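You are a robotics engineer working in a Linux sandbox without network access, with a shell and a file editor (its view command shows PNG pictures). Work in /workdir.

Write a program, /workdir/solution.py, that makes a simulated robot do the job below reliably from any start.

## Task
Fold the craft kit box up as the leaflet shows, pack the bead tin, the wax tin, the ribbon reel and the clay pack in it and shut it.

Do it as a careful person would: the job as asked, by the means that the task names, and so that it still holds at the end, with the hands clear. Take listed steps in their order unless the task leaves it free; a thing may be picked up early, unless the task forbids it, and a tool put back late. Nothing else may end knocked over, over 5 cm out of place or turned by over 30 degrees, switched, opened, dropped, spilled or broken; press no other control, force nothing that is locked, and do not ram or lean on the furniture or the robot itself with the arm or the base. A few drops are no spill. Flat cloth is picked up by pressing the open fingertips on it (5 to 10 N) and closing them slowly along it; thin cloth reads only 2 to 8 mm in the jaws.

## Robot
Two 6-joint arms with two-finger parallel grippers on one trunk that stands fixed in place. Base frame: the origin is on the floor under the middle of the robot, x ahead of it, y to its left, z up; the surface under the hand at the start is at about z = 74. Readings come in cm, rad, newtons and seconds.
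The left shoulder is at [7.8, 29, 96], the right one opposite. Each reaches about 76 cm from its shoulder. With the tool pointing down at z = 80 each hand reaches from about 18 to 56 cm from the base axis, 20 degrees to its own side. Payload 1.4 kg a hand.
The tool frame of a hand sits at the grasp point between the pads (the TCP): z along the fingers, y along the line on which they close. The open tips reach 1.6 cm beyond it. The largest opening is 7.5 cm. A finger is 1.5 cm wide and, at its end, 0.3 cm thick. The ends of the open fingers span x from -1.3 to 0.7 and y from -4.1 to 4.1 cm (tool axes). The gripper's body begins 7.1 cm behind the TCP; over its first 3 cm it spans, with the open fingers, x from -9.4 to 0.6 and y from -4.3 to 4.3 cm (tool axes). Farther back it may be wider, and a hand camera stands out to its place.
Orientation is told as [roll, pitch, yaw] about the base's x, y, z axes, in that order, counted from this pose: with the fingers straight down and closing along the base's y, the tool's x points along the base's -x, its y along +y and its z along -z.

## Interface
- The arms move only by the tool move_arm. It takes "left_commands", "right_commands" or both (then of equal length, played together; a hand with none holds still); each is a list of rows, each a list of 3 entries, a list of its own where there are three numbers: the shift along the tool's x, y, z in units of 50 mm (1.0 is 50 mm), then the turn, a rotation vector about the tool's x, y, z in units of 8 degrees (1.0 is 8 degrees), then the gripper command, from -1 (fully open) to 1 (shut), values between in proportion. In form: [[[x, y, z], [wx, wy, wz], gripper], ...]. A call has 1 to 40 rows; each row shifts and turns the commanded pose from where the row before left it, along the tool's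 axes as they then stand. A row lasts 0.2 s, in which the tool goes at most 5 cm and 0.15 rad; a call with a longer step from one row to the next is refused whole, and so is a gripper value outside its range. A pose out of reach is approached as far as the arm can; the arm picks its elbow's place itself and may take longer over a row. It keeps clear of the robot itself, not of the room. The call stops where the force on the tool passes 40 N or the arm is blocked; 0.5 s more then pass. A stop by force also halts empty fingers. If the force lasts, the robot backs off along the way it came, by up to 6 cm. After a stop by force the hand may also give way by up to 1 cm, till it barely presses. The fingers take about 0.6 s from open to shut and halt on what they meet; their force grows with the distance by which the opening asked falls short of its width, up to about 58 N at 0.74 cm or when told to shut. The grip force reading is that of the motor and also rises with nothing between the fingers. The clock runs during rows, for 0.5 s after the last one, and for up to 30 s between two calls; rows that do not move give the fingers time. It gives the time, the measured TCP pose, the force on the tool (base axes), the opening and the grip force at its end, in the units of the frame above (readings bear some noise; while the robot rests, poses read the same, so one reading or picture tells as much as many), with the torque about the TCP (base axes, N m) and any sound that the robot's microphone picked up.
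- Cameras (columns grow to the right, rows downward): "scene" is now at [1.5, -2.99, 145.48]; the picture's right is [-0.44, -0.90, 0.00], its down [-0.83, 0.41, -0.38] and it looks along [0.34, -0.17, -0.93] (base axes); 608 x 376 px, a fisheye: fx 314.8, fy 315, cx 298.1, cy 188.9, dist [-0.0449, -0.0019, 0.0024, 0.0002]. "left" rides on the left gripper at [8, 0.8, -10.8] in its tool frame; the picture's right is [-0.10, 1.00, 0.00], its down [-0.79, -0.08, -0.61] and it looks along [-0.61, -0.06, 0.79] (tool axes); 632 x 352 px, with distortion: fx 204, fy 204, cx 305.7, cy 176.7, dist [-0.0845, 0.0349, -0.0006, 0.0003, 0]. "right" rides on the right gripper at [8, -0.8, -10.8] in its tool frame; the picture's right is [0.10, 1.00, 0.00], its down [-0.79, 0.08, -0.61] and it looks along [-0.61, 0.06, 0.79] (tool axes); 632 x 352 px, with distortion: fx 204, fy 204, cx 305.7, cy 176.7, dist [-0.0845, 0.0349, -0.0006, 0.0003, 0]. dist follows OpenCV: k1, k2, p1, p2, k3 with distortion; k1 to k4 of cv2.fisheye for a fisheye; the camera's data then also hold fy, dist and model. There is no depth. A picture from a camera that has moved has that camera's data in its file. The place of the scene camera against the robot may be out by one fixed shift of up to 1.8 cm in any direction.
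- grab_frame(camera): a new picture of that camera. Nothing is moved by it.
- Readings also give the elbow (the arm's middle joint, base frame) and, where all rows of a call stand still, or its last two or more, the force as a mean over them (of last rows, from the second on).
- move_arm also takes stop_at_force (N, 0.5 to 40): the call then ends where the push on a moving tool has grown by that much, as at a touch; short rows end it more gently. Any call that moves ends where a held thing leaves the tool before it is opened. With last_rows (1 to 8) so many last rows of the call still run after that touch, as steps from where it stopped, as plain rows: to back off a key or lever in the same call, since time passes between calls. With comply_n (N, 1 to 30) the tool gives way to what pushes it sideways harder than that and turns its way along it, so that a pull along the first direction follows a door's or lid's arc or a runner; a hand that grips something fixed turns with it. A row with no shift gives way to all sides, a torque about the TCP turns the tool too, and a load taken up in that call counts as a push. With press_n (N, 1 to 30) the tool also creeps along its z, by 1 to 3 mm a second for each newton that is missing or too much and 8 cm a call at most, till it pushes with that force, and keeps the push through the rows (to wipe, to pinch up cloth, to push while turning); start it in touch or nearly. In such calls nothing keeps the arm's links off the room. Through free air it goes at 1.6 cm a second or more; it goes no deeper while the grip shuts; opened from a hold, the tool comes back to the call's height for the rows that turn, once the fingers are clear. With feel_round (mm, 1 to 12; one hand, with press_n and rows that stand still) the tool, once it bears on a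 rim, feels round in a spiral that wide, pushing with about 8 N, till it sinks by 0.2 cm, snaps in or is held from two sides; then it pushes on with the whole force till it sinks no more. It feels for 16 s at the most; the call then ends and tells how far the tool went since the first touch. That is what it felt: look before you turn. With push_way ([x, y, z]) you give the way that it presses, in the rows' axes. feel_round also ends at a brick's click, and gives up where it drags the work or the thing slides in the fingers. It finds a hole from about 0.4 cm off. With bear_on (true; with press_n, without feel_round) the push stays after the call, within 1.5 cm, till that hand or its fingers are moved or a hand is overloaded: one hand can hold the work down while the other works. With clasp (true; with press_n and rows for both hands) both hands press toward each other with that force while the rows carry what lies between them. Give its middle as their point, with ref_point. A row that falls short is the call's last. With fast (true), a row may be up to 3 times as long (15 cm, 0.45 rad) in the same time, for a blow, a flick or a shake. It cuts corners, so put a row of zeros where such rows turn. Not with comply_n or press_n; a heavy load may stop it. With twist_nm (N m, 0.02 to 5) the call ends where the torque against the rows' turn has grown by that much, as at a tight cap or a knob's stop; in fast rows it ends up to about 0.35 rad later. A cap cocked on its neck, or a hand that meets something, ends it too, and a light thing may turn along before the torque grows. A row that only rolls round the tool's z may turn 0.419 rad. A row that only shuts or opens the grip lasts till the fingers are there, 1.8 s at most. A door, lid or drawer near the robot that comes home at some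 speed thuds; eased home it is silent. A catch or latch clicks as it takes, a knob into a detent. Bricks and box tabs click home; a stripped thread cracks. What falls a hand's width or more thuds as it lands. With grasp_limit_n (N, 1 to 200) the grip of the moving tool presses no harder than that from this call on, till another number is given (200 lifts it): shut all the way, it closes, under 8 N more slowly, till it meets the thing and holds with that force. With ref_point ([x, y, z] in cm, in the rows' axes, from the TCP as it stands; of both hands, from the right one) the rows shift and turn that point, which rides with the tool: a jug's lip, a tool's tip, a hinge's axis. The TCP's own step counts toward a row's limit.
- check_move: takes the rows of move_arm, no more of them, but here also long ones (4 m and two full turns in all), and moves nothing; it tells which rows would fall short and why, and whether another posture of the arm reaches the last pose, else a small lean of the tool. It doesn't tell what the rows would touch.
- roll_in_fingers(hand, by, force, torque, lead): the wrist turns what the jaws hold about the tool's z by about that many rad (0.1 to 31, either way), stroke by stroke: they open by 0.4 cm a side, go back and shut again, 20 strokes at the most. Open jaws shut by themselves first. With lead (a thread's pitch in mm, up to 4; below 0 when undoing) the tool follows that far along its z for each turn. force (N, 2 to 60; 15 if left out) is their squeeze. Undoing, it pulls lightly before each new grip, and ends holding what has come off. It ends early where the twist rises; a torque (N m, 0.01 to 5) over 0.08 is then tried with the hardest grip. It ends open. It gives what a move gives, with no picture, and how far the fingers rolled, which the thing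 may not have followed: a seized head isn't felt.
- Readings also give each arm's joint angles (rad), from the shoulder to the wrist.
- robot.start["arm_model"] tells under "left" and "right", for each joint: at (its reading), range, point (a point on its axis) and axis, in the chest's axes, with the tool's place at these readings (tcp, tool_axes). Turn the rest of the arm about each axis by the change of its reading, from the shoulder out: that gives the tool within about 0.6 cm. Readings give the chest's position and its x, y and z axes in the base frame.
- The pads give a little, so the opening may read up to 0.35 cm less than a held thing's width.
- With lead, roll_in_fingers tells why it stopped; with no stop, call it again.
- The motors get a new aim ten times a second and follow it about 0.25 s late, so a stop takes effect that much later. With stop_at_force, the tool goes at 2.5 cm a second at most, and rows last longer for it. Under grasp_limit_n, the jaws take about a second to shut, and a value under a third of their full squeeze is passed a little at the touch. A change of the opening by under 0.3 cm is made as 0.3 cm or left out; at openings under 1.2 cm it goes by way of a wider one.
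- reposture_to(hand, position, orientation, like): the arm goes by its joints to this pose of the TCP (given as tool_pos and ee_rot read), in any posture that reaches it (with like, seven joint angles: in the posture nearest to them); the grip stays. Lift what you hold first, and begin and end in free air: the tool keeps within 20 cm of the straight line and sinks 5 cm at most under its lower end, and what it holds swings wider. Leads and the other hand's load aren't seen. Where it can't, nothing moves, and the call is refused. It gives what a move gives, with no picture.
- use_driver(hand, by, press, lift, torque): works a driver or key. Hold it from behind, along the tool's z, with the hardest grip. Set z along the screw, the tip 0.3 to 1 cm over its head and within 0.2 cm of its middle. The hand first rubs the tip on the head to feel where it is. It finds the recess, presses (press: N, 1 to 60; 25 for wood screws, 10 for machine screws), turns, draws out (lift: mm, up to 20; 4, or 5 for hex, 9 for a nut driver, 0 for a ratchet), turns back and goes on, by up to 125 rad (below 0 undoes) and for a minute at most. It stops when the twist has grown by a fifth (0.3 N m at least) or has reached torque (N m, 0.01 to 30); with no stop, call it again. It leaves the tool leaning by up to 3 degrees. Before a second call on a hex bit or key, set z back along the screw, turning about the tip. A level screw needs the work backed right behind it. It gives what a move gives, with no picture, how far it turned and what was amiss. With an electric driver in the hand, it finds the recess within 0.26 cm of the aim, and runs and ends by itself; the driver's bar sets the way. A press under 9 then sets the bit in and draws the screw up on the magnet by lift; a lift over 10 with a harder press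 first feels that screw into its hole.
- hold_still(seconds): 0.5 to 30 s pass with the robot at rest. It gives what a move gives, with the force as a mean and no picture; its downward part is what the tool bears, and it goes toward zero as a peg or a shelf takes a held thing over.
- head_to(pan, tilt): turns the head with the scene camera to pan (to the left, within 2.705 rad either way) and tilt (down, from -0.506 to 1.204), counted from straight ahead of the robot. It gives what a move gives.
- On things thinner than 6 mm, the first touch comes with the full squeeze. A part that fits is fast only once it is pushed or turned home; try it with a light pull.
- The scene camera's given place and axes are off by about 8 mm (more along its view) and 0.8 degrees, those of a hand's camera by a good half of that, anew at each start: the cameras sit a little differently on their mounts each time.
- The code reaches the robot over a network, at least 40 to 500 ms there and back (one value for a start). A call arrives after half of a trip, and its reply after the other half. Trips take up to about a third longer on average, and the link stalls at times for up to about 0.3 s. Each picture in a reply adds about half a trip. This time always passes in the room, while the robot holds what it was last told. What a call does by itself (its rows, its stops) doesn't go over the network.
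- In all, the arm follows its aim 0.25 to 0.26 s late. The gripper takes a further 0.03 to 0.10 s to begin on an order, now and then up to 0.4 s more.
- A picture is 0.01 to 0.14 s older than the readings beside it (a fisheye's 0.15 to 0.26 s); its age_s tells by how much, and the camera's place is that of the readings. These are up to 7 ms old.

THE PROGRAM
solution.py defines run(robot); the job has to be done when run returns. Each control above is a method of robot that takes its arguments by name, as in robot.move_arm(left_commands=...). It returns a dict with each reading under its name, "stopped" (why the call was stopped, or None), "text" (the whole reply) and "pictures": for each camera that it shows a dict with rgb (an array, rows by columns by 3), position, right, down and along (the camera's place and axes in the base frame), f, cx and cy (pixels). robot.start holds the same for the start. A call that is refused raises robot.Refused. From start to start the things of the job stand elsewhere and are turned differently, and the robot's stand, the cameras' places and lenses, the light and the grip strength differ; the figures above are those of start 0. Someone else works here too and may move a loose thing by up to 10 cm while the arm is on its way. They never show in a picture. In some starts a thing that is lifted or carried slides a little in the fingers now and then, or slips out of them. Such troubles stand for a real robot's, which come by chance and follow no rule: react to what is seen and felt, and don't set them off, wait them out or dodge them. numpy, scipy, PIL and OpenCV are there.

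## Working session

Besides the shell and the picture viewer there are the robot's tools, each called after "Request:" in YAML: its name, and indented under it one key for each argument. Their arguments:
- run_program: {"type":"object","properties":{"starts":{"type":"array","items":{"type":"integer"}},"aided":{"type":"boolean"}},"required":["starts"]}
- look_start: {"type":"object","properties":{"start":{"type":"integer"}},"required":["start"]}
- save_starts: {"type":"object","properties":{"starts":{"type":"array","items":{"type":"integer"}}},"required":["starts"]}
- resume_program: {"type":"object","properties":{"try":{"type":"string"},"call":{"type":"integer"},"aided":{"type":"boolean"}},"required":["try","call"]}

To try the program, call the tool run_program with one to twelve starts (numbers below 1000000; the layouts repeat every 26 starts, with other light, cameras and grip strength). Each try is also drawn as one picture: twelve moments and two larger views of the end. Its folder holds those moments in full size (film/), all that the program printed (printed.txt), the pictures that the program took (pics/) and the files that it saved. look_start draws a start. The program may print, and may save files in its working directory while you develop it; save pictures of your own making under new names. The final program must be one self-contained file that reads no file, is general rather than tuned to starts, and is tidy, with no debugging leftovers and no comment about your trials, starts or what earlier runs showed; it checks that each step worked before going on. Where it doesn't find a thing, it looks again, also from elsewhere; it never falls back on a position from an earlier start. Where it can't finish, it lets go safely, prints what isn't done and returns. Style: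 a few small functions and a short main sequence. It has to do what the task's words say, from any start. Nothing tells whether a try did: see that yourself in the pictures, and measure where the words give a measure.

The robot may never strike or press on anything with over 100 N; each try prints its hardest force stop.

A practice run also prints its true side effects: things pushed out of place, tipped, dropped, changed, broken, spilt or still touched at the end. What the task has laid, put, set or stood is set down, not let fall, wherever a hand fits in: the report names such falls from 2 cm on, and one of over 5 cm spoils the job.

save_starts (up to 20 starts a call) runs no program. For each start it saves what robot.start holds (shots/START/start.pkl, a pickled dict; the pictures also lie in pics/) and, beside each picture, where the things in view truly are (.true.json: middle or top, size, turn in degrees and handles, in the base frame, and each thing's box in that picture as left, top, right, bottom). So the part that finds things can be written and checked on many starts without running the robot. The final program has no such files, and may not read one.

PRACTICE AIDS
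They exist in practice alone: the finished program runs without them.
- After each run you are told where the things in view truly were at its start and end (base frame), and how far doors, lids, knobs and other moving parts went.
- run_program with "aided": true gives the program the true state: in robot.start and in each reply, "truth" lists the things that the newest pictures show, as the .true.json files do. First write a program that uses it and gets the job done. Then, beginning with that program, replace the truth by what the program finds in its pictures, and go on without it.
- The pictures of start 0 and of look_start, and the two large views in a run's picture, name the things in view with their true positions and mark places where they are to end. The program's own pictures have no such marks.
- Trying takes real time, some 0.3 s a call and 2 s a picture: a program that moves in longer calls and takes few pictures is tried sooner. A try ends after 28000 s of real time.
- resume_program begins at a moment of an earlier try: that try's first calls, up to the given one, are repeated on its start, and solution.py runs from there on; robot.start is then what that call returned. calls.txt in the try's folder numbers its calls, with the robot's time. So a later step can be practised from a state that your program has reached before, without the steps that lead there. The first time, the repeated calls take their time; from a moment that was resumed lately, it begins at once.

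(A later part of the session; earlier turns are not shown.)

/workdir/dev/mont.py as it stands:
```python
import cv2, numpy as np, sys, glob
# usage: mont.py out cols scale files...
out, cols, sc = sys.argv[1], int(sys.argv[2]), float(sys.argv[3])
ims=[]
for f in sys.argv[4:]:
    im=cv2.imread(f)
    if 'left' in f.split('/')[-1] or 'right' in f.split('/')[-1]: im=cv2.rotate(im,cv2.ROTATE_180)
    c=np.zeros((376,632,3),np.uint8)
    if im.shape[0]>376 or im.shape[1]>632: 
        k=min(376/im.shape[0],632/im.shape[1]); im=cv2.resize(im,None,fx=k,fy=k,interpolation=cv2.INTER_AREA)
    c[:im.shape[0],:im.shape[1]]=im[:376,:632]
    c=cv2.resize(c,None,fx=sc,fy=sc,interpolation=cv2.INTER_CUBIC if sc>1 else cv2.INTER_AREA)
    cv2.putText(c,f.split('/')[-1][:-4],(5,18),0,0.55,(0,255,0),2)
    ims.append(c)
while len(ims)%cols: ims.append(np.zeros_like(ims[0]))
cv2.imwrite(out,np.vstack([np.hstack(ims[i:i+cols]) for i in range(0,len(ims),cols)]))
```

```bash
cd /workdir; ls; ls dev runs
```

```text
__pycache__
dev
pics
runs
shots
solution.py
start0
tmp
dev:
base0.py
base1.py
devlib.py
e1.py
e10.py
e11.py
e12.py
e13.py
e14.py
e15.py
e16.py
e17.py
e18.py
e2.py
e3.py
e4.py
e5.py
e6.py
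e7.py
e8.py
e9.py
fit1.py
fit2.py
geo.py
kin.py
last.sh
mk.sh
mont.py
ops1.py
p1_motion.py
top.py
vz.py

runs:
003_start0
004_start0
005_start0
006_start0
007_start0
008_start0
009_start0
010_start0
011_start0
012_start0
013_start0
014_start0
015_start0
016_start0
017_start0
018_start0
019_start0
020_start0
```

```bash
cd /workdir; cat dev/p1_motion.py; cat dev/devlib.py; cat dev/ops1.py; cat dev/e18.py; cat dev/mk.sh dev/last.sh
```

```text
from collections import namedtuple

import cv2
import numpy as np
from scipy.spatial.transform import Rotation

TABLE = 74.0
DOWN = np.diag([-1.0, 1.0, -1.0])
TIP = np.array([-0.3, 0.0, 1.6])
WRIST = np.array([-4.4, 0.0, -16.63])
UPPER, FORE, LINK, BEND = 26.4, 25.225, 7.4, 0.2402
LOW = np.array([-2.5, -1.5, 0.34, -1.53, 0.05, -2.05])
HIGH = np.array([2.5, 2.03, 3.0, 1.53, 3.09, 2.05])
STIFFNESS = np.array([80.0, 80, 80, 10, 10, 10])
PLAY = np.radians([0.25, 1.15, 0.95, 0.9, 0.6, 0.9])
OPEN = 7.5

# A point of the tool (off) is to be at a place (at), turned as R, with this opening, pushing with this force.
Way = namedtuple('Way', 'at R off width force')


def vec(*a):
    return np.array(a, float)


def turn(axis, degrees):
    """Rotation matrices about x (0), y (1) or z (2)."""
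    a = np.radians(degrees)
    i, j = (axis + 1) % 3, (axis + 2) % 3
    R = np.zeros(np.shape(a) + (3, 3))
    R[..., axis, axis] = 1
    R[..., i, i] = R[..., j, j] = np.cos(a)
    R[..., j, i], R[..., i, j] = np.sin(a), -np.sin(a)
    return R


def apply(R, v):
    return np.einsum('...ij,...j->...i', R, v)


def inverse(side, p, R):
    """Joint angles for TCP poses; side is 1 for the left arm and -1 for the right one."""
    w = p + apply(R, WRIST) - vec(6, 30 * side, 96)
    heading = np.arctan2(w[..., 1], w[..., 0])
    M = turn(2, -np.degrees(heading)) @ R @ DOWN
    pitch = np.arctan2(M[..., 0, 2], M[..., 2, 2])
    r = np.hypot(w[..., 0], w[..., 1]) - 2 + LINK * np.sin(pitch)
    z = w[..., 2] + LINK * np.cos(pitch)
    c = (r * r + z * z - UPPER ** 2 - FORE ** 2) / (2 * UPPER * FORE)
    elbow = np.arccos(np.clip(c, -1, 1))
    q2 = np.arctan2(r, z) - np.arctan2(FORE * np.sin(elbow), UPPER + FORE * np.cos(elbow))
    q3 = elbow + BEND - np.maximum(c - 1, 0)
    return np.stack([-side * heading, q2, q3, np.pi + pitch - q2 - q3,
                     np.pi / 2 - side * np.arcsin(np.clip(M[..., 1, 2], -1, 1)),
                     side * np.arctan2(M[..., 1, 0], M[..., 1, 1])], -1)


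def forward(side, q):
    """TCP place and axes, and a point and the axis of each joint."""
    d = np.degrees(q)
    H = turn(2, -side * d[..., 0])
    A = H @ turn(1, d[..., 1])
    B = A @ turn(1, d[..., 2] - np.degrees(BEND))
    C = H @ turn(1, d[..., 1:4].sum(-1) - 180)
    R = C @ turn(0, side * (d[..., 4] - 90)) @ turn(2, side * d[..., 5]) @ DOWN
    shoulder = vec(6, 30 * side, 96) + 2 * H[..., 0]
    elbow = shoulder + UPPER * A[..., 2]
    knuckle = elbow + FORE * B[..., 2]
    wrist = knuckle - LINK * C[..., 2]
    points = np.stack([shoulder - 2 * H[..., 0], shoulder, elbow, knuckle, wrist, wrist], -2)
    axes = np.stack([-side * H[..., 2], H[..., 1], H[..., 1], H[..., 1], side * C[..., 0], -side * R[..., 2]], -2)
    return wrist - apply(R, WRIST), R, points, axes


def loaded(side, at, R, off, force):
    """Joint angles of a pose, and the angles to aim at so that the soft arm pushes with a force there."""
    q = inverse(side, at - apply(R, off), R)
    _, _, points, axes = forward(side, q)
    torque = np.einsum('...ij,...j->...i', np.cross(axes, (at[..., None, :] - points) / 100), force)
    return q, q + torque / STIFFNESS


def slack(q):
    """How far the joints are from their ends, in rad."""
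    return np.minimum(q - LOW, HIGH - q).min(-1)


def between(a, b, step):
    """Ways from a to b, a row apart."""
    spin = Rotation.from_matrix(a.R.T @ b.R).as_rotvec()
    span = max(np.linalg.norm(b.at - a.at), np.linalg.norm(spin) * 14, np.linalg.norm(b.force - a.force) / 4)
    n = max(1, int(np.ceil(span / step)))
    mix = lambda x, y, t: x + (y - x) * t
    return [Way(mix(a.at, b.at, t), a.R @ Rotation.from_rotvec(spin * t).as_matrix(), mix(a.off, b.off, t),
                mix(a.width, b.width, t), mix(a.force, b.force, t)) for t in np.arange(1, n + 1) / n]


class Arm:
    """Turns wanted poses into rows, making up for the softness and the friction of the joints."""

    def __init__(self, rig, name):
        self.rig, self.name, self.side = rig, name, 1 if name == 'left' else -1
        self.adopt()

    def read(self, what):
        return np.array(self.rig.reply[f'{self.name}_{what}'], float)

    def pose(self):
        return self.read('tool_pos'), Rotation.from_euler('xyz', self.read('ee_rot')).as_matrix() @ DOWN

    def point(self, off=TIP):
        p, R = self.pose()
        return p + R @ off

    def adopt(self, width=None):
        p, R = self.aim = self.pose()
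        self.way = Way(p + R @ TIP, R, TIP, float(self.read('gripper_width')) if width is None else width, np.zeros(3))
        self.q, self.play = inverse(self.side, p, R), np.zeros(6)

    def anchor(self):
        """Makes the commanded pose a known one again."""
        self.adopt(self.way.width)
        p, R = self.aim
        self.rig.call('reposture_to', hand=self.name, position=p.tolist(),
                      orientation=Rotation.from_matrix(R @ DOWN).as_euler('xyz').tolist())

    def rows(self, ways, step):
        rows = []
        for goal in ways:
            if goal.width is None:
                goal = goal._replace(width=self.way.width)
            here = self.way
            for way in between(here._replace(at=here.at + here.R @ (goal.off - here.off), off=goal.off), goal, step):
                q, aim = loaded(self.side, way.at, way.R, way.off, way.force)
                self.play = np.clip(self.play + (q - self.q) / 0.008, -1, 1)
                self.q = q
                rows += self.reach(*forward(self.side, np.clip(aim + PLAY * self.play, LOW, HIGH))[:2], way.width)
            self.way = goal
        return rows

    def reach(self, p, R, width):
        p0, R0 = self.aim
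        spin = Rotation.from_matrix(R0.T @ R).as_rotvec()
        n = int(max(np.linalg.norm(p - p0) / 4.9, np.linalg.norm(spin) / 0.147)) + 1
        self.aim = p, R
        return [[((R0 @ Rotation.from_rotvec(spin * i / n).as_matrix()).T @ (p - p0) / n / 5).tolist(),
                 (spin / n / np.radians(8)).tolist(), float(np.clip(1 - 2 * width / OPEN, -1, 1))] for i in range(n)]

    def go(self, ways, step=1.0, still=0, **options):
        """Plays the ways; tells whether they ran to their end."""
        rows = self.rows(ways, step)
        rows += [[[0, 0, 0], [0, 0, 0], rows[-1][2]]] * still
        for i in range(0, len(rows), 40):
            if self.rig.call('move_arm', **{self.name + '_commands': rows[i:i + 40]}, **options)['stopped']:
                self.anchor()
                return False
        return True

    def grip(self, width, limit=200, still=0):
        return self.go([self.way._replace(width=width)], still=still, grasp_limit_n=limit)

    def swing(self, way):
        """Goes to a way by the joints."""
        q0, q1 = self.q, inverse(self.side, way.at - way.R @ way.off, way.R)
        n = int(np.abs(q1 - q0).max() / 0.1) + 1
        p, R = forward(self.side, q0 + (q1 - q0) * np.arange(1, n + 1)[:, None] / n)[:2]
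        return self.go([way._replace(at=p[i] + R[i] @ way.off, R=R[i]) for i in range(n)], step=4.5)


class Rig:
    def __init__(self, robot):
        self.robot, self.reply = robot, robot.start
        self.left, self.right = Arm(self, 'left'), Arm(self, 'right')

    def call(self, control, **arguments):
        self.reply = getattr(self.robot, control)(**arguments)
        return self.reply

    def picture(self, camera):
        return self.robot.grab_frame(camera=camera)['pictures'][camera]


import pickle, time
np.set_printoptions(legacy="1.25", precision=1, suppress=True, linewidth=200)
LOG = open('log.txt', 'w')
def say(*a): print(*[round(x, 1) if isinstance(x, float) else x for x in a], file=LOG, flush=True)
SHORT = {'front wall': 'F', 'wall top': 'T', 'inner wall': 'I', 'right side': 'RS', 'left side': 'LS', 'right front ear': 'rfe', 'left front ear': 'lfe',
         'right back ear': 'rbe', 'left back ear': 'lbe', 'back wall': 'B', 'lid': 'L', 'left lid wing': 'lw', 'right lid wing': 'rw'}
rx = lambda d: turn(0, d); ry = lambda d: turn(1, d); rz = lambda d: turn(2, d)
class Dev(Rig):
    def __init__(s, robot):
        s.T = {}; s.shots = []; super().__init__(robot); s.note(s.reply)
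    def note(s, r):
        for t in r.get('truth', []): s.T[t['name']] = t
        b = s.T.get('craft kit box')
        if b: s.c = vec(b['centre'][0], b['centre'][1], TABLE); s.B = rz(b['yaw'] + 90)
    def call(s, control, **a):
        r = super().call(control, **a); s.note(r)
        if r['stopped']: say('   STOP', r['stopped'][:110])
        for l in r['text'].split('\n'):
            if 'sound' in l or 'heard' in l or 'click' in l: say('   SOUND', l[:150])
        return r
    def picture(s, camera):
        x = s.robot.grab_frame(camera=camera); s.note(x); P = x['pictures'][camera]
        s.shots.append(dict(camera=camera, P=P, T=dict(s.T), r={k: v for k, v in s.reply.items() if k not in ('pictures', 'text', 'arm_model', 'truth')}))
        pickle.dump(s.shots, open('shots.pkl', 'wb'))
        return P
    def pic(s, *cams):
        for c in cams: s.picture(c)
    def ang(s, short):
        return next(t['now'] for n, t in s.T.items() if SHORT.get(n[14:], n[14:]) == short)
    def W(s, at, Rb, width=None, F=(0, 0, 0), off=TIP):
        return Way(s.c + s.B @ vec(*at), s.B @ Rb @ DOWN, off, width, s.B @ vec(*F))
    def tip(s, arm, off=TIP): return s.B.T @ (arm.point(off) - s.c)
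    def log(s, arm, tag=''):
        w = arm.way
        say('%-7s t%.0f %s at %s err %s F %s w%.1f sl%.2f |' % (tag, s.reply['time_s'], arm.name[0], s.tip(arm, w.off), s.B.T @ (arm.point(w.off) - w.at), s.B.T @ arm.read('ft_force'), arm.read('gripper_width'), slack(arm.q)), s.state())
    def state(s):
        b = s.T.get('craft kit box')
        if not b: return ''
        return 'box %.1f %.1f %.1f y%d t%d ' % (*b['centre'], b['yaw'] + 90, b['tilt']) + ' '.join('%s%d' % (SHORT.get(n[14:], n[14:]), round(t['now'])) for n, t in s.T.items() if 'now' in t and abs(t['now']) >= 1.5)
    def go(s, arm, ways, tag='', **kw):
        ok = arm.go(ways, **kw)
        if tag: s.log(arm, tag)
        return ok
def finger(w, s): return vec(-.3, s * w / 2, 1.6)
Z = vec(0, 0, 1)
def aimed(D, arm, at, pitch, roll):
    p = D.c + D.B @ vec(*at); h = np.degrees(np.arctan2(p[1] - 30 * arm.side, p[0] - 6))
    return D.B.T @ rz(h) @ ry(-pitch) @ rz(roll)
def rise(D, arm, z=10, width=None):
    w = arm.way; at = arm.point(w.off)
    arm.go([w._replace(force=np.zeros(3), at=vec(at[0], at[1], at[2] + .5), width=width), w._replace(at=vec(at[0], at[1], TABLE + z), force=np.zeros(3), width=width)], step=2)
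def roll(D, arm, yaw):
    y = rz(yaw).T @ D.B.T @ arm.pose()[1][:, 1]; return np.degrees(np.arcsin(y[2]))
def ratchet(D, arm, s, key, slant=0, u=0, N=27, top=26):
    O = lambda t: rx(s * t) @ ry(slant); out, inn = finger(7.5, s), finger(7.5, -s)
    for cyc in range(7):
        th = D.ang(key)
        if th > 84: break
        d = min(3.95, 7.5 - .8 - 4.8 * np.cos(np.radians(th))); S = 17 if th < 8 else 11
        P = lambda x, z: vec(u, s * (8.65 + x) - .35, z)
        arm.swing(D.W(P(-d, 7), O(-3), 7.5, off=inn))
        arm.go([D.W(P(-d, 1.3), O(-3), off=inn), D.W(P(3.75 - d, .15), O(-2), F=-N * Z, off=TIP)], step=1.3)
        o = ['%.0f d%.1f' % (th, d), 'press', s * D.tip(arm, inn)[1] - 8.65, 't%.0f' % D.reply['time_s']]
        arm.grip(0, S); w = float(arm.read('gripper_width')); inn1 = finger(w, -s); p = D.tip(arm, inn1)
        o += ['sq w%.2f g%.0f t%.0f' % (w, arm.read('grip_force'), D.reply['time_s'])]
        for t in (top / 2, top, top):
            inn1 = finger(float(arm.read('gripper_width')), -s)
            arm.go([D.W(p, O(t), F=-N * Z, off=inn1)], step=.8, still=2 * (arm.way.R == D.W(p, O(top)).R).all())
            o += ['| t%.0f a%.0f w%.2f g%.0f x%.1f F%.0f' % (s * roll(D, arm, 0), D.ang(key), arm.read('gripper_width'), arm.read('grip_force'), s * D.tip(arm, finger(float(arm.read('gripper_width')), -s))[1] - 8.65, np.linalg.norm(arm.read('ft_force')))]
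        arm.go([D.W(p, O(top), 7.5, F=-N * Z / 2, off=inn)], step=5, grasp_limit_n=200)
        arm.go([D.W(p + Z * .5, O(top), off=inn), D.W(P(-3, 7), O(0), off=inn)], step=2)
        say(key, *o, 't%.0f' % D.reply['time_s'], D.state())
def run(robot):
    D = Dev(robot); L, R = D.left, D.right
    D.call('head_to', pan=0.25, tilt=1.1); D.pic('scene')
    L.swing(D.W((0, 14, 14), rz(0))); D.pic('scene')
    ratchet(D, L, 1, 'LS'); D.pic('left')
    ratchet(D, L, -1, 'RS'); D.pic('left')
    L.swing(D.W((-4, 0, 14), rz(0))); D.pic('left', 'scene'); D.log(L)
#!/bin/bash
cd /workdir/dev; cat p[0-9]_*.py devlib.py "$@" > ../solution.py; python3 -m py_compile ../solution.py
#!/bin/bash
# prints log of the newest run and builds tmp/a.png ; args: cols scale
cd /workdir; d=$(ls -d runs/* | tail -1); echo $d; cut -c1-220 $d/log.txt; tail -5 $d/printed.txt
f=$(ls $d/pics/*.png | grep -v 000_); [ -n "$f" ] && python3 dev/mont.py tmp/a.png ${1:-4} ${2:-0.7} $f; date
```

```bash
cd /workdir; ls start0 start0/pics shots/0 shots/0/pics; cat shots/0/pics/*scene.true.json | python3 -c "
import json,sys
for t in json.load(sys.stdin) if True else []: print(t)
" | cut -c1-400 | head -40; cat dev/vz.py; cat dev/top.py; cat dev/geo.py; cat runs/020_start0/log.txt | cut -c1-240
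```

```text
shots/0:
pics
start.pkl

shots/0/pics:
000_left.json
000_left.png
000_left.true.json
000_right.json
000_right.png
000_right.true.json
000_scene.json
000_scene.png
000_scene.true.json

start0:
pics

start0/pics:
000_left.json
000_left.png
000_right.json
000_right.png
000_scene.json
000_scene.png
time_s
things
exec(open('/workdir/dev/p1_motion.py').read())
import pickle,sys
np.set_printoptions(precision=2, suppress=True, linewidth=200)
def proj(P,X):
    Q=(X-np.array(P['position']))@np.array([P['right'],P['down'],P['along']]).T; k=P['dist']
    if P['model']=='radial':
        x,y=Q[...,0]/np.maximum(Q[...,2],1e-3),Q[...,1]/np.maximum(Q[...,2],1e-3); r2=x*x+y*y; g=1+k[0]*r2+k[1]*r2*r2
        x,y=x*g+2*k[2]*x*y+k[3]*(r2+2*x*x),y*g+k[2]*(r2+2*y*y)+2*k[3]*x*y
    else:
        r=np.hypot(Q[...,0],Q[...,1])+1e-9; th=np.arctan2(r,Q[...,2]); td=th*(1+k[0]*th**2+k[1]*th**4+k[2]*th**6+k[3]*th**8); x,y=td*Q[...,0]/r,td*Q[...,1]/r
    return np.stack([P['f']*x+P['cx'],P['fy']*y+P['cy']],-1)
def rect(P,o,a,b,ra,rb,sc,grid=2):
    A,B=np.meshgrid(np.arange(ra[0],ra[1],1/sc),np.arange(rb[1],rb[0],-1/sc))
    m=proj(P,o+A[...,None]*a+B[...,None]*b).astype('f')
    im=cv2.remap(P['rgb'][...,::-1].copy(),m[...,0],m[...,1],cv2.INTER_CUBIC)
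    if grid:
      for x in range(int(ra[0]),int(ra[1])+1):
        for y in range(int(rb[0]),int(rb[1])+1):
            if x%grid==0 and y%grid==0: cv2.circle(im,(int((x-ra[0])*sc),int((rb[1]-y)*sc)),2 if x%10==0 and y%10==0 else 1,(255,0,0) if x and y else (0,0,255),-1)
    return im
import sys,json,cv2,numpy as np
def top(s,scale=3):
    j=json.load(open(f'/workdir/shots/{s}/pics/000_scene.json')); im=cv2.imread(f'/workdir/shots/{s}/pics/000_scene.png')
    X,Y=np.meshgrid(np.arange(90,-5,-1/scale),np.arange(70,-45,-1/scale),indexing='ij')
    P=np.stack([X,Y,0*X+74],-1)-np.array(j['position']); R=np.array([j['right'],j['down'],j['along']]); Q=P@R.T
    r=np.hypot(Q[...,0],Q[...,1]); th=np.arctan2(r,Q[...,2]); k=j['dist']; td=th*(1+k[0]*th**2+k[1]*th**4+k[2]*th**6+k[3]*th**8)
    o=cv2.remap(im,(j['f']*td*Q[...,0]/r+j['cx']).astype('f'),(j['fy']*td*Q[...,1]/r+j['cy']).astype('f'),cv2.INTER_LINEAR)
    for y in (30,-30): cv2.circle(o,(int((70-y)*scale),int(84*scale)),int(47*scale),(0,255,0),1)
    cv2.putText(o,str(s),(3,15),0,.6,(0,255,255),2); return o
ims=[top(int(s)) for s in sys.argv[1:]]
cv2.imwrite('/workdir/tmp/b.png',np.vstack([np.hstack(ims[i:i+4]) for i in range(0,len(ims),4)]))
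import json, numpy as np, collections
np.set_printoptions(precision=2, suppress=True, linewidth=200)
acc=collections.defaultdict(list)
for s in range(26):
    T={}
    for c in ['scene','left','right']:
        for t in json.load(open(f'shots/{s}/pics/000_{c}.true.json'))['things']: T[t['name']]=t
    b=T['craft kit box']; c=np.array(b['centre']); a=np.radians(b['yaw']+90)
    R=np.array([[np.cos(a),-np.sin(a),0],[np.sin(a),np.cos(a),0],[0,0,1]])
    for n,t in T.items():
        if n.startswith('craft kit box '):
            for k in ['centre','pivot','top']:
                if k in t: acc[n[14:],k].append(R.T@(np.array(t[k])-c))
            for h in t.get('handles',[]): acc[n[14:],'handle'].append(R.T@(np.array(h)-c))
    it=[T[n]['centre'] for n in ['bead tin','wax tin','ribbon reel','clay pack'] if n in T]
    print(s,c[:2],b['yaw']+90,'items',np.mean(it,0)[:2],len(it),T['clay pack']['yaw'],'rel',(R.T@(np.mean(it,0)-c))[:2],'leaflet',T.get('box folding leaflet',{}).get('centre'),T.get('box folding leaflet',{}).get('yaw'),T.get('box folding leaflet',{}).get('size'), [n for n in T if not n.startswith('craft') and n not in ['bead tin','wax tin','ribbon reel','clay pack','supplies tray','box folding leaflet']])
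for k,v in sorted(acc.items()): print(k,len(v),np.mean(v,0),np.std(v,0))
LS 0 d1.9 press -2.2 t9 sq w6.78 g16 t15 | t11 a0 w4.92 g0 x-2.2 F25 | t23 a0 w1.98 g0 x-2.4 F28 | t23 a0 w0.00 g24 x-2.6 F29 t24 box 37.7 17.2 74.2 y-8 t0 
LS 0 d1.9 press -2.1 t28 sq w6.80 g12 t34 | t11 a19 w6.67 g11 x-2.4 F29 | t23 a5 w4.85 g0 x-2.5 F28 | t21 a5 w0.82 g0 x-2.4 F29 t43 box 37.8 17.6 74.2 y-8 t0 LS5
LS 5 d1.9 press -2.2 t47 sq w6.75 g11 t53 | t12 a24 w6.60 g17 x-2.3 F28 | t25 a42 w5.83 g8 x-2.1 F27 | t27 a34 w4.42 g11 x-0.5 F28 t61 box 37.9 17.0 74.2 y-7 t0 LS16
LS 16 d2.1 press -2.5 t65 sq w7.00 g8 t71 | t12 a37 w6.55 g11 x-2.6 F27 | t24 a56 w5.85 g8 x-2.6 F29 | t26 a54 w5.30 g8 x-1.9 F29 t79 box 37.9 16.7 74.2 y-7 t0 LS27
LS 27 d2.4 press -2.7 t83 sq w6.60 g11 t89 | t12 a49 w6.12 g9 x-2.7 F29 | t24 a78 w4.97 g0 x-2.9 F29 | t24 a106 w2.65 g0 x-2.6 F27 t97 box 37.9 17.0 74.2 y-7 t0 LS54
LS 54 d3.9 press -4.1 t101 sq w4.50 g6 t107 | t11 a108 w3.58 g10 x-4.1 F29 | t24 a135 w2.67 g7 x-4.3 F29 | t28 a138 w1.60 g6 x-3.1 F26 t116 box 38.0 17.8 74.2 y-7 t0 LS73
LS 73 d4.0 press -4.2 t120 sq w3.88 g9 t126 | t12 a124 w3.33 g7 x-4.1 F29 | t25 a137 w2.45 g6 x-4.0 F28 | t28 a138 w1.27 g6 x-2.7 F24 t135 box 38.0 18.7 74.2 y-7 t0 LS77
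RS 0 d1.9 press -1.5 t140 sq w6.58 g12 t146 | t12 a19 w6.45 g12 x-1.4 F27 | t25 a33 w5.62 g8 x-0.8 F25 | t25 a13 w2.70 g0 x-0.7 F25 t155 box 38.0 18.5 74.2 y-7 t0 RS13 LS77
RS 13 d2.0 press -1.7 t159 sq w7.10 g8 t164 | t12 a33 w6.42 g7 x-1.5 F26 | t25 a51 w5.72 g6 x-1.4 F25 | t27 a42 w4.40 g17 x0.4 F22 t173 box 38.3 20.4 74.2 y-9 t0 RS22 LS77
RS 22 d2.2 press -2.1 t177 sq w6.45 g8 t183 | t13 a44 w5.70 g9 x-1.2 F25 | t25 a61 w5.05 g7 x-1.1 F24 | t27 a55 w4.25 g8 x0.1 F25 t192 box 38.4 21.4 74.2 y-10 t0 RS29 LS77
RS 29 d2.5 press -2.2 t196 sq w6.45 g7 t202 | t11 a64 w5.05 g4 x-1.7 F25 | t22 a104 w2.67 g0 x-1.9 F27 | t26 a123 w1.20 g7 x-1.2 F29 t211 box 38.4 21.6 74.2 y-10 t0 RS62 LS76
RS 62 d4.0 press -3.6 t215 sq w7.00 g7 t220 | t11 a86 w5.30 g0 x-3.6 F25 | t22 a133 w3.17 g2 x-3.7 F29 | t28 a138 w1.62 g6 x-2.3 F27 t229 box 38.3 21.7 74.2 y-11 t0 RS73 LS76
RS 73 d4.0 press -3.5 t233 sq w5.35 g7 t240 | t11 a119 w3.55 g9 x-3.4 F24 | t26 a137 w2.33 g6 x-3.0 F29 | t28 a138 w1.55 g6 x-2.3 F27 t248 box 38.1 21.0 74.1 y-10 t0 RS78 LS76
RS 78 d4.0 press -3.4 t252 sq w5.35 g6 t259 | t11 a115 w3.60 g9 x-3.4 F25 | t26 a138 w2.08 g6 x-2.7 F29 | t29 a138 w1.32 g7 x-2.0 F26 t268 box 37.9 20.5 74.2 y-10 t0 RS80 LS76
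        t270 l at [-4.2 -0.1 13.9] err [-0.2 -0.1 -0.1] F [ 0.9 -0.   1.3] w7.5 sl0.51 | box 37.9 20.5 74.2 y-10 t0 RS80 LS76
```

View /workdir/start0/pics/000_scene.png

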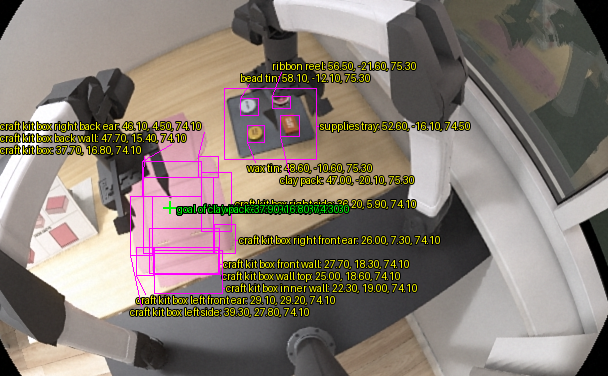

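```bash
cd /workdir; ls runs/020_start0 runs/020_start0/pics runs/020_start0/film; python3 -c "
import json
j=json.load(open('shots/0/pics/000_scene.true.json'))
for t in j['things']: print(json.dumps(t)[:420])
"; dev/last.sh 3 0.8 >/dev/null; ls tmp
```

```text
runs/020_start0:
calls.txt
film
film.png
log.txt
pics
printed.txt
shots.pkl
solution.py

runs/020_start0/film:
00_0s.png
01_15s.png
02_34s.png
03_58s.png
04_76s.png
05_95s.png
06_114s.png
07_140s.png
08_168s.png
09_215s.png
10_253s.png
11_271s.png

runs/020_start0/pics:
000_left.json
000_left.png
000_right.json
000_right.png
000_scene.json
000_scene.png
002_scene.json
002_scene.png
004_scene.json
004_scene.png
080_left.json
080_left.png
149_left.json
149_left.png
151_left.json
151_left.png
152_scene.json
152_scene.png
{"name": "craft kit box", "centre": [37.7, 16.8, 74.1], "size": [17.3, 15.3, 0.3], "yaw": -98.0, "tilt": 0, "foot_top_z": [74.0, 74.3], "box": [143, 177, 213, 253]}
{"name": "bead tin", "centre": [58.1, -12.1, 75.3], "size": [4.8, 4.8, 1.8], "yaw": 171.0, "tilt": 0, "foot_top_z": [74.4, 76.2], "box": [240, 98, 258, 115]}
{"name": "craft kit box inside", "top": [37.9, 16.8, 74.3], "size": [14.6, 11.6], "yaw": -98.0}
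{"name": "wax tin", "centre": [48.6, -10.6, 75.3], "size": [4.2, 4.2, 1.8], "yaw": 171.0, "tilt": 0, "foot_top_z": [74.4, 76.2], "box": [247, 125, 264, 142]}
{"name": "ribbon reel", "centre": [56.5, -21.6, 75.3], "size": [5.0, 5.0, 1.8], "yaw": 171.0, "tilt": 0, "foot_top_z": [74.4, 76.2], "box": [272, 96, 290, 108]}
{"name": "clay pack", "centre": [47.0, -20.1, 75.3], "size": [5.6, 3.8, 1.8], "yaw": 171.0, "tilt": 0, "foot_top_z": [74.4, 76.2], "box": [280, 115, 299, 136]}
{"name": "craft kit box front wall", "centre": [27.7, 18.3, 74.1], "moves": "turns", "axis": [0.14, 0.99, 0.0], "pivot": [30.1, 17.9, 74.1], "now": -0.0, "shut_open": [90.0, 0.0], "box": [149, 228, 219, 273]}
{"name": "craft kit box wall top", "centre": [25.0, 18.6, 74.1], "moves": "turns", "axis": [0.14, 0.99, 0.0], "pivot": [25.4, 18.6, 74.1], "now": -0.0, "shut_open": [90.0, 0.0], "box": [153, 247, 218, 274]}
{"name": "craft kit box right front ear", "centre": [26.0, 7.3, 74.1], "handles": [[23.8, 8.1, 74.1]], "moves": "turns", "axis": [0.14, 0.99, 0.0], "pivot": [28.9, 6.9, 74.1], "now": -0.0, "shut_open": [90.0, 0.0], "box": [214, 224, 235, 253]}
{"name": "craft kit box inner wall", "centre": [22.3, 19.0, 74.1], "handles": [[20.8, 19.2, 74.1]], "moves": "turns", "axis": [0.14, 0.99, 0.0], "pivot": [24.7, 18.7, 74.1], "now": -0.0, "shut_open": [90.0, 0.0], "box": [154, 250, 222, 293]}
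{"name": "craft kit box right side", "centre": [36.2, 5.9, 74.1], "moves": "turns", "axis": [-0.99, 0.14, 0.0], "pivot": [36.5, 8.3, 74.1], "now": 0.0, "shut_open": [90.0, 0.0], "box": [201, 172, 231, 231]}
{"name": "supplies tray", "centre": [52.6, -16.1, 74.5], "size": [21.0, 21.0, 1.0], "yaw": 171.0, "tilt": 0, "foot_top_z": [74.0, 75.0], "box": [224, 88, 316, 159]}
{"name": "craft kit box left front ear", "centre": [29.1, 29.2, 74.1], "handles": [[26.7, 28.6, 74.1]], "moves": "turns", "axis": [0.14, 0.99, 0.0], "pivot": [32.0, 28.9, 74.1], "now": -0.0, "shut_open": [90.0, 0.0], "box": [136, 247, 154, 275]}
{"name": "craft kit box left side", "centre": [39.3, 27.8, 74.1], "moves": "turns", "axis": [0.99, -0.14, 0.0], "pivot": [38.9, 25.4, 74.1], "now": 0.0, "shut_open": [90.0, 0.0], "box": [130, 196, 152, 255]}
{"name": "craft kit box back wall", "centre": [47.7, 15.4, 74.1], "moves": "turns", "axis": [-0.14, -0.99, 0.0], "pivot": [45.3, 15.8, 74.1], "now": -0.0, "shut_open": [90.0, 0.0], "box": [142, 161, 201, 196]}
{"name": "craft kit box right back ear", "centre": [46.1, 4.5, 74.1], "handles": [[48.2, 4.6, 74.1]], "moves": "turns", "axis": [-0.14, -0.99, 0.0], "pivot": [43.4, 4.8, 74.1], "now": 0.0, "shut_open": [90.0, 0.0], "box": [198, 156, 218, 177]}
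a.png
b.png
c.png
grid0.png
grid1.png
grid2.png
log.txt
s0_left.png
s0_right.png
s0_scene.png
```

View /workdir/tmp/a.png

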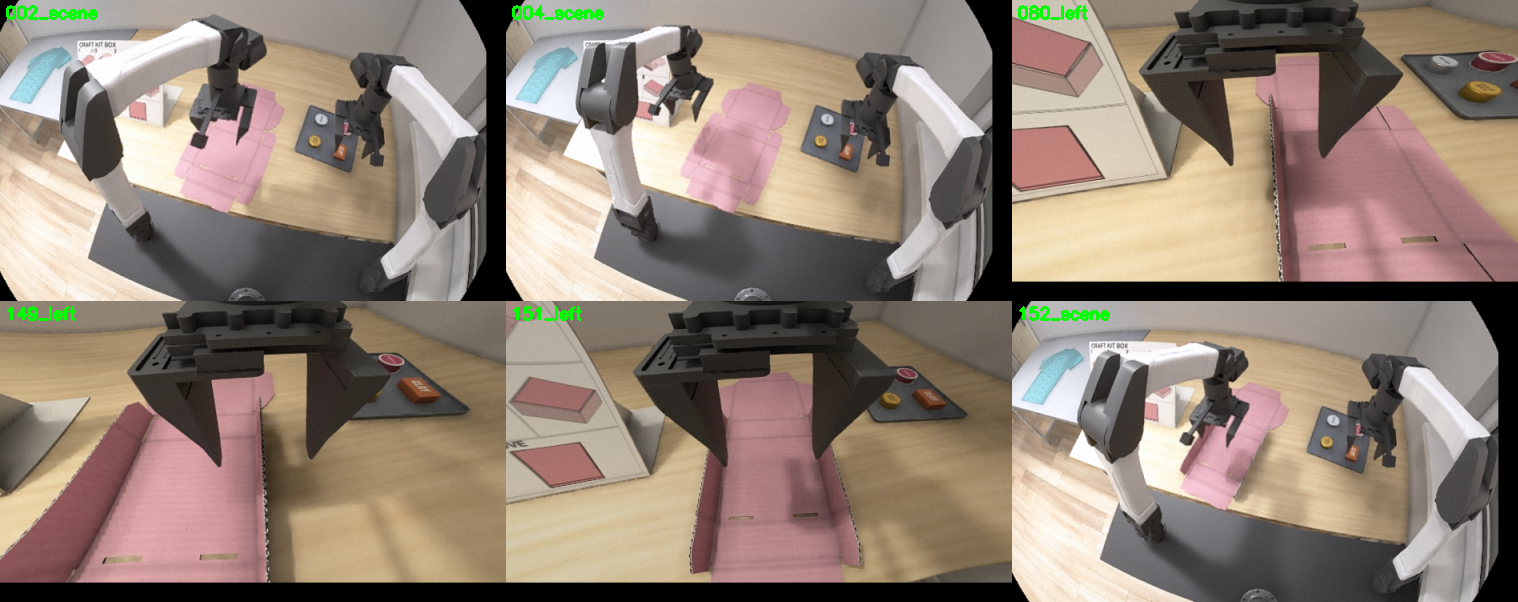

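```bash
cd /workdir; ls pics | head; for r in runs/00[3-6]*; do echo $r; ls $r/pics | grep png | tr '\n' ' '; echo; done; cat runs/020_start0/calls.txt | tail -8; cat runs/020_start0/printed.txt | tail -30
```

```text
runs/003_start0
000_left.png 000_right.png 000_scene.png 007_scene.png 009_left.png 012_left.png 014_left.png 016_left.png 
runs/004_start0
000_left.png 000_right.png 000_scene.png 006_left.png 008_left.png 011_left.png 013_left.png 015_left.png 017_left.png 020_left.png 022_left.png 026_scene.png 028_left.png 031_left.png 033_left.png 035_left.png 038_left.png 040_left.png 
runs/005_start0
000_left.png 000_right.png 000_scene.png 071_right.png 
runs/006_start0
000_left.png 000_right.png 000_scene.png 009_scene.png 010_right.png 011_left.png 017_right.png 022_right.png 027_right.png 031_right.png 032_scene.png 033_left.png 040_scene.png 041_right.png 057_scene.png 058_right.png 
114 262.9 s move_arm
115 264.3 s move_arm
116 266.1 s move_arm
117 268.1 s move_arm
118 268.4 s grab_frame
119 270.1 s move_arm
120 270.4 s grab_frame
121 270.8 s grab_frame
```

```bash
cd /workdir; python3 dev/mont.py tmp/a.png 2 1.2 runs/003_start0/pics/009_left.png runs/003_start0/pics/012_left.png runs/003_start0/pics/014_left.png runs/003_start0/pics/016_left.png
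```

```text
(no output)
```

View /workdir/tmp/a.png

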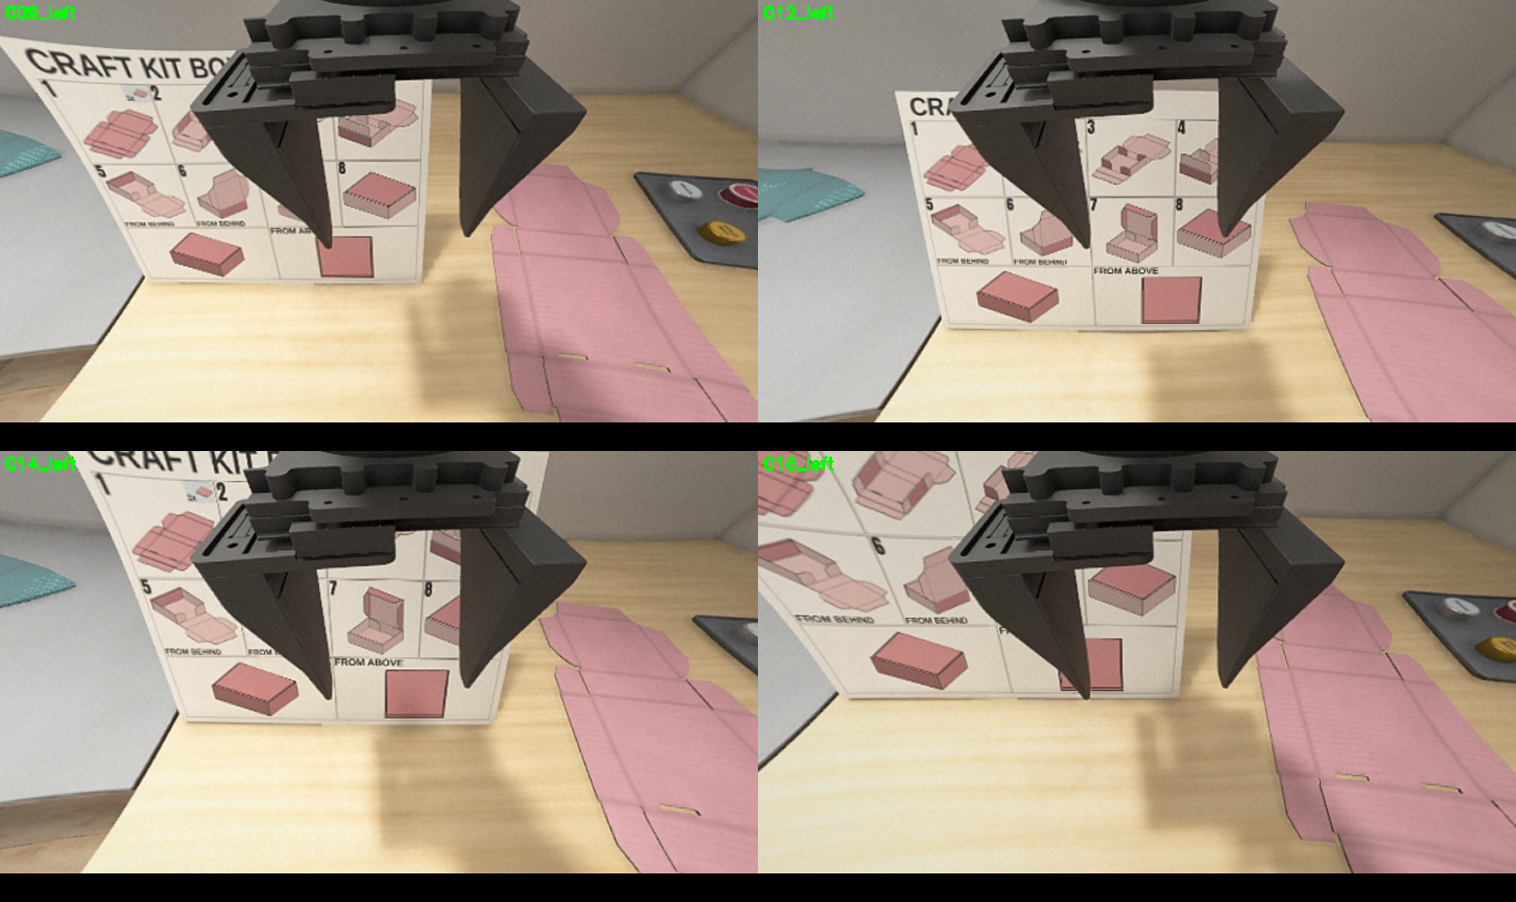

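```bash
cd /workdir; python3 dev/geo.py | head -26 | cut -c1-170; python3 dev/top.py 0 1 2 3 4 5 6 7 8 9 10 11; python3 -c "
import cv2; im=cv2.imread('tmp/b.png'); print(im.shape)"
```

```text
0 [37.7 16.8] -8.0 items [ 52.55 -16.1 ] 4 171.0 rel [ 19.28 -30.51] leaflet None None None []
1 [33.3 11.1] 43.0 items [59.   -0.53] 4 36.0 rel [ 10.87 -26.03] leaflet None None None []
2 [34.9 14.2] -19.0 items [ 47.8 -27. ] 4 -105.0 rel [ 25.61 -34.76] leaflet None None None []
3 [29.7 14.2] 48.0 items [ 60.95 -10.03] 4 92.0 rel [  2.91 -39.43] leaflet None None None []
4 [38.1 19.3] 0.0 items [37.43 -8.62] 4 161.0 rel [ -0.67 -27.93] leaflet None None None []
5 [39.9 15.9] 9.0 items [ 47.5  -18.18] 4 68.0 rel [  2.18 -34.84] leaflet None None None []
6 [33.9 18.7] 53.0 items [61.65 -0.65] 4 -63.0 rel [  1.25 -33.81] leaflet None None None []
7 [35.3 19.2] -8.0 items [ 48.3  -18.85] 4 -149.0 rel [ 18.17 -35.87] leaflet None None None []
8 [45.1 17.8] -37.0 items [ 54.2 -19.6] 4 142.0 rel [ 29.78 -24.39] leaflet None None None []
9 [35.2 16.8] 2.0 items [ 38.88 -12.82] 4 -148.0 rel [  2.64 -29.74] leaflet None None None []
10 [40.6 20.3] -33.0 items [ 41.4  -15.75] 4 -98.0 rel [ 20.31 -29.8 ] leaflet None None None []
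11 [35.8 20.2] -13.0 items [ 36.85 -12.1 ] 4 3.0 rel [  8.29 -31.24] leaflet None None None []
12 [42.  11.6] 9.0 items [ 34.55 -20.  ] 4 -38.0 rel [-12.3  -30.05] leaflet None None None []
13 [33.1 12.2] -1.0 items [ 47.95 -21.95] 4 -39.0 rel [ 15.44 -33.89] leaflet None None None []
14 [34.9  7.7] 69.0 items [62.1 -1.4] 4 -122.0 rel [  1.25 -28.65] leaflet None None None []
15 [39.3 17.2] 29.0 items [62.2  -5.58] 4 -44.0 rel [  8.99 -31.02] leaflet None None None []
16 [36.6 17.3] -33.0 items [ 47. -20.] 4 140.0 rel [ 29.04 -25.62] leaflet None None None []
17 [40.3 11.7] 8.0 items [ 46.85 -27.18] 4 83.0 rel [  1.08 -39.41] leaflet None None None []
18 [31.8 15.6] -14.0 items [ 40.15 -13.95] 4 89.0 rel [ 15.25 -26.65] leaflet None None None []
19 [48.  21.5] -2.0 items [ 54.1 -10.8] 4 -31.0 rel [  7.22 -32.07] leaflet None None None []
20 [39.7 16. ] 59.0 items [64.8  -0.93] 4 -17.0 rel [ -1.58 -30.23] leaflet None None None []
21 [42.5 20.7] 38.0 items [57.27 -4.3 ] 4 -137.0 rel [ -3.75 -28.8 ] leaflet None None None []
22 [33.2 11. ] 5.0 items [ 48.22 -22.38] 4 -50.0 rel [ 12.06 -34.56] leaflet None None None []
23 [31.6 20.5] -13.0 items [ 37.9  -15.75] 4 -74.0 rel [ 14.29 -33.9 ] leaflet None None None []
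24 [40.4 20.2] -15.0 items [ 40.6 -15.2] 4 173.0 rel [  9.36 -34.14] leaflet None None None []
25 [29.4 15.4] 4.0 items [ 37.7  -13.12] 4 115.0 rel [  6.29 -29.03] leaflet None None None []
(855, 1380, 3)
```

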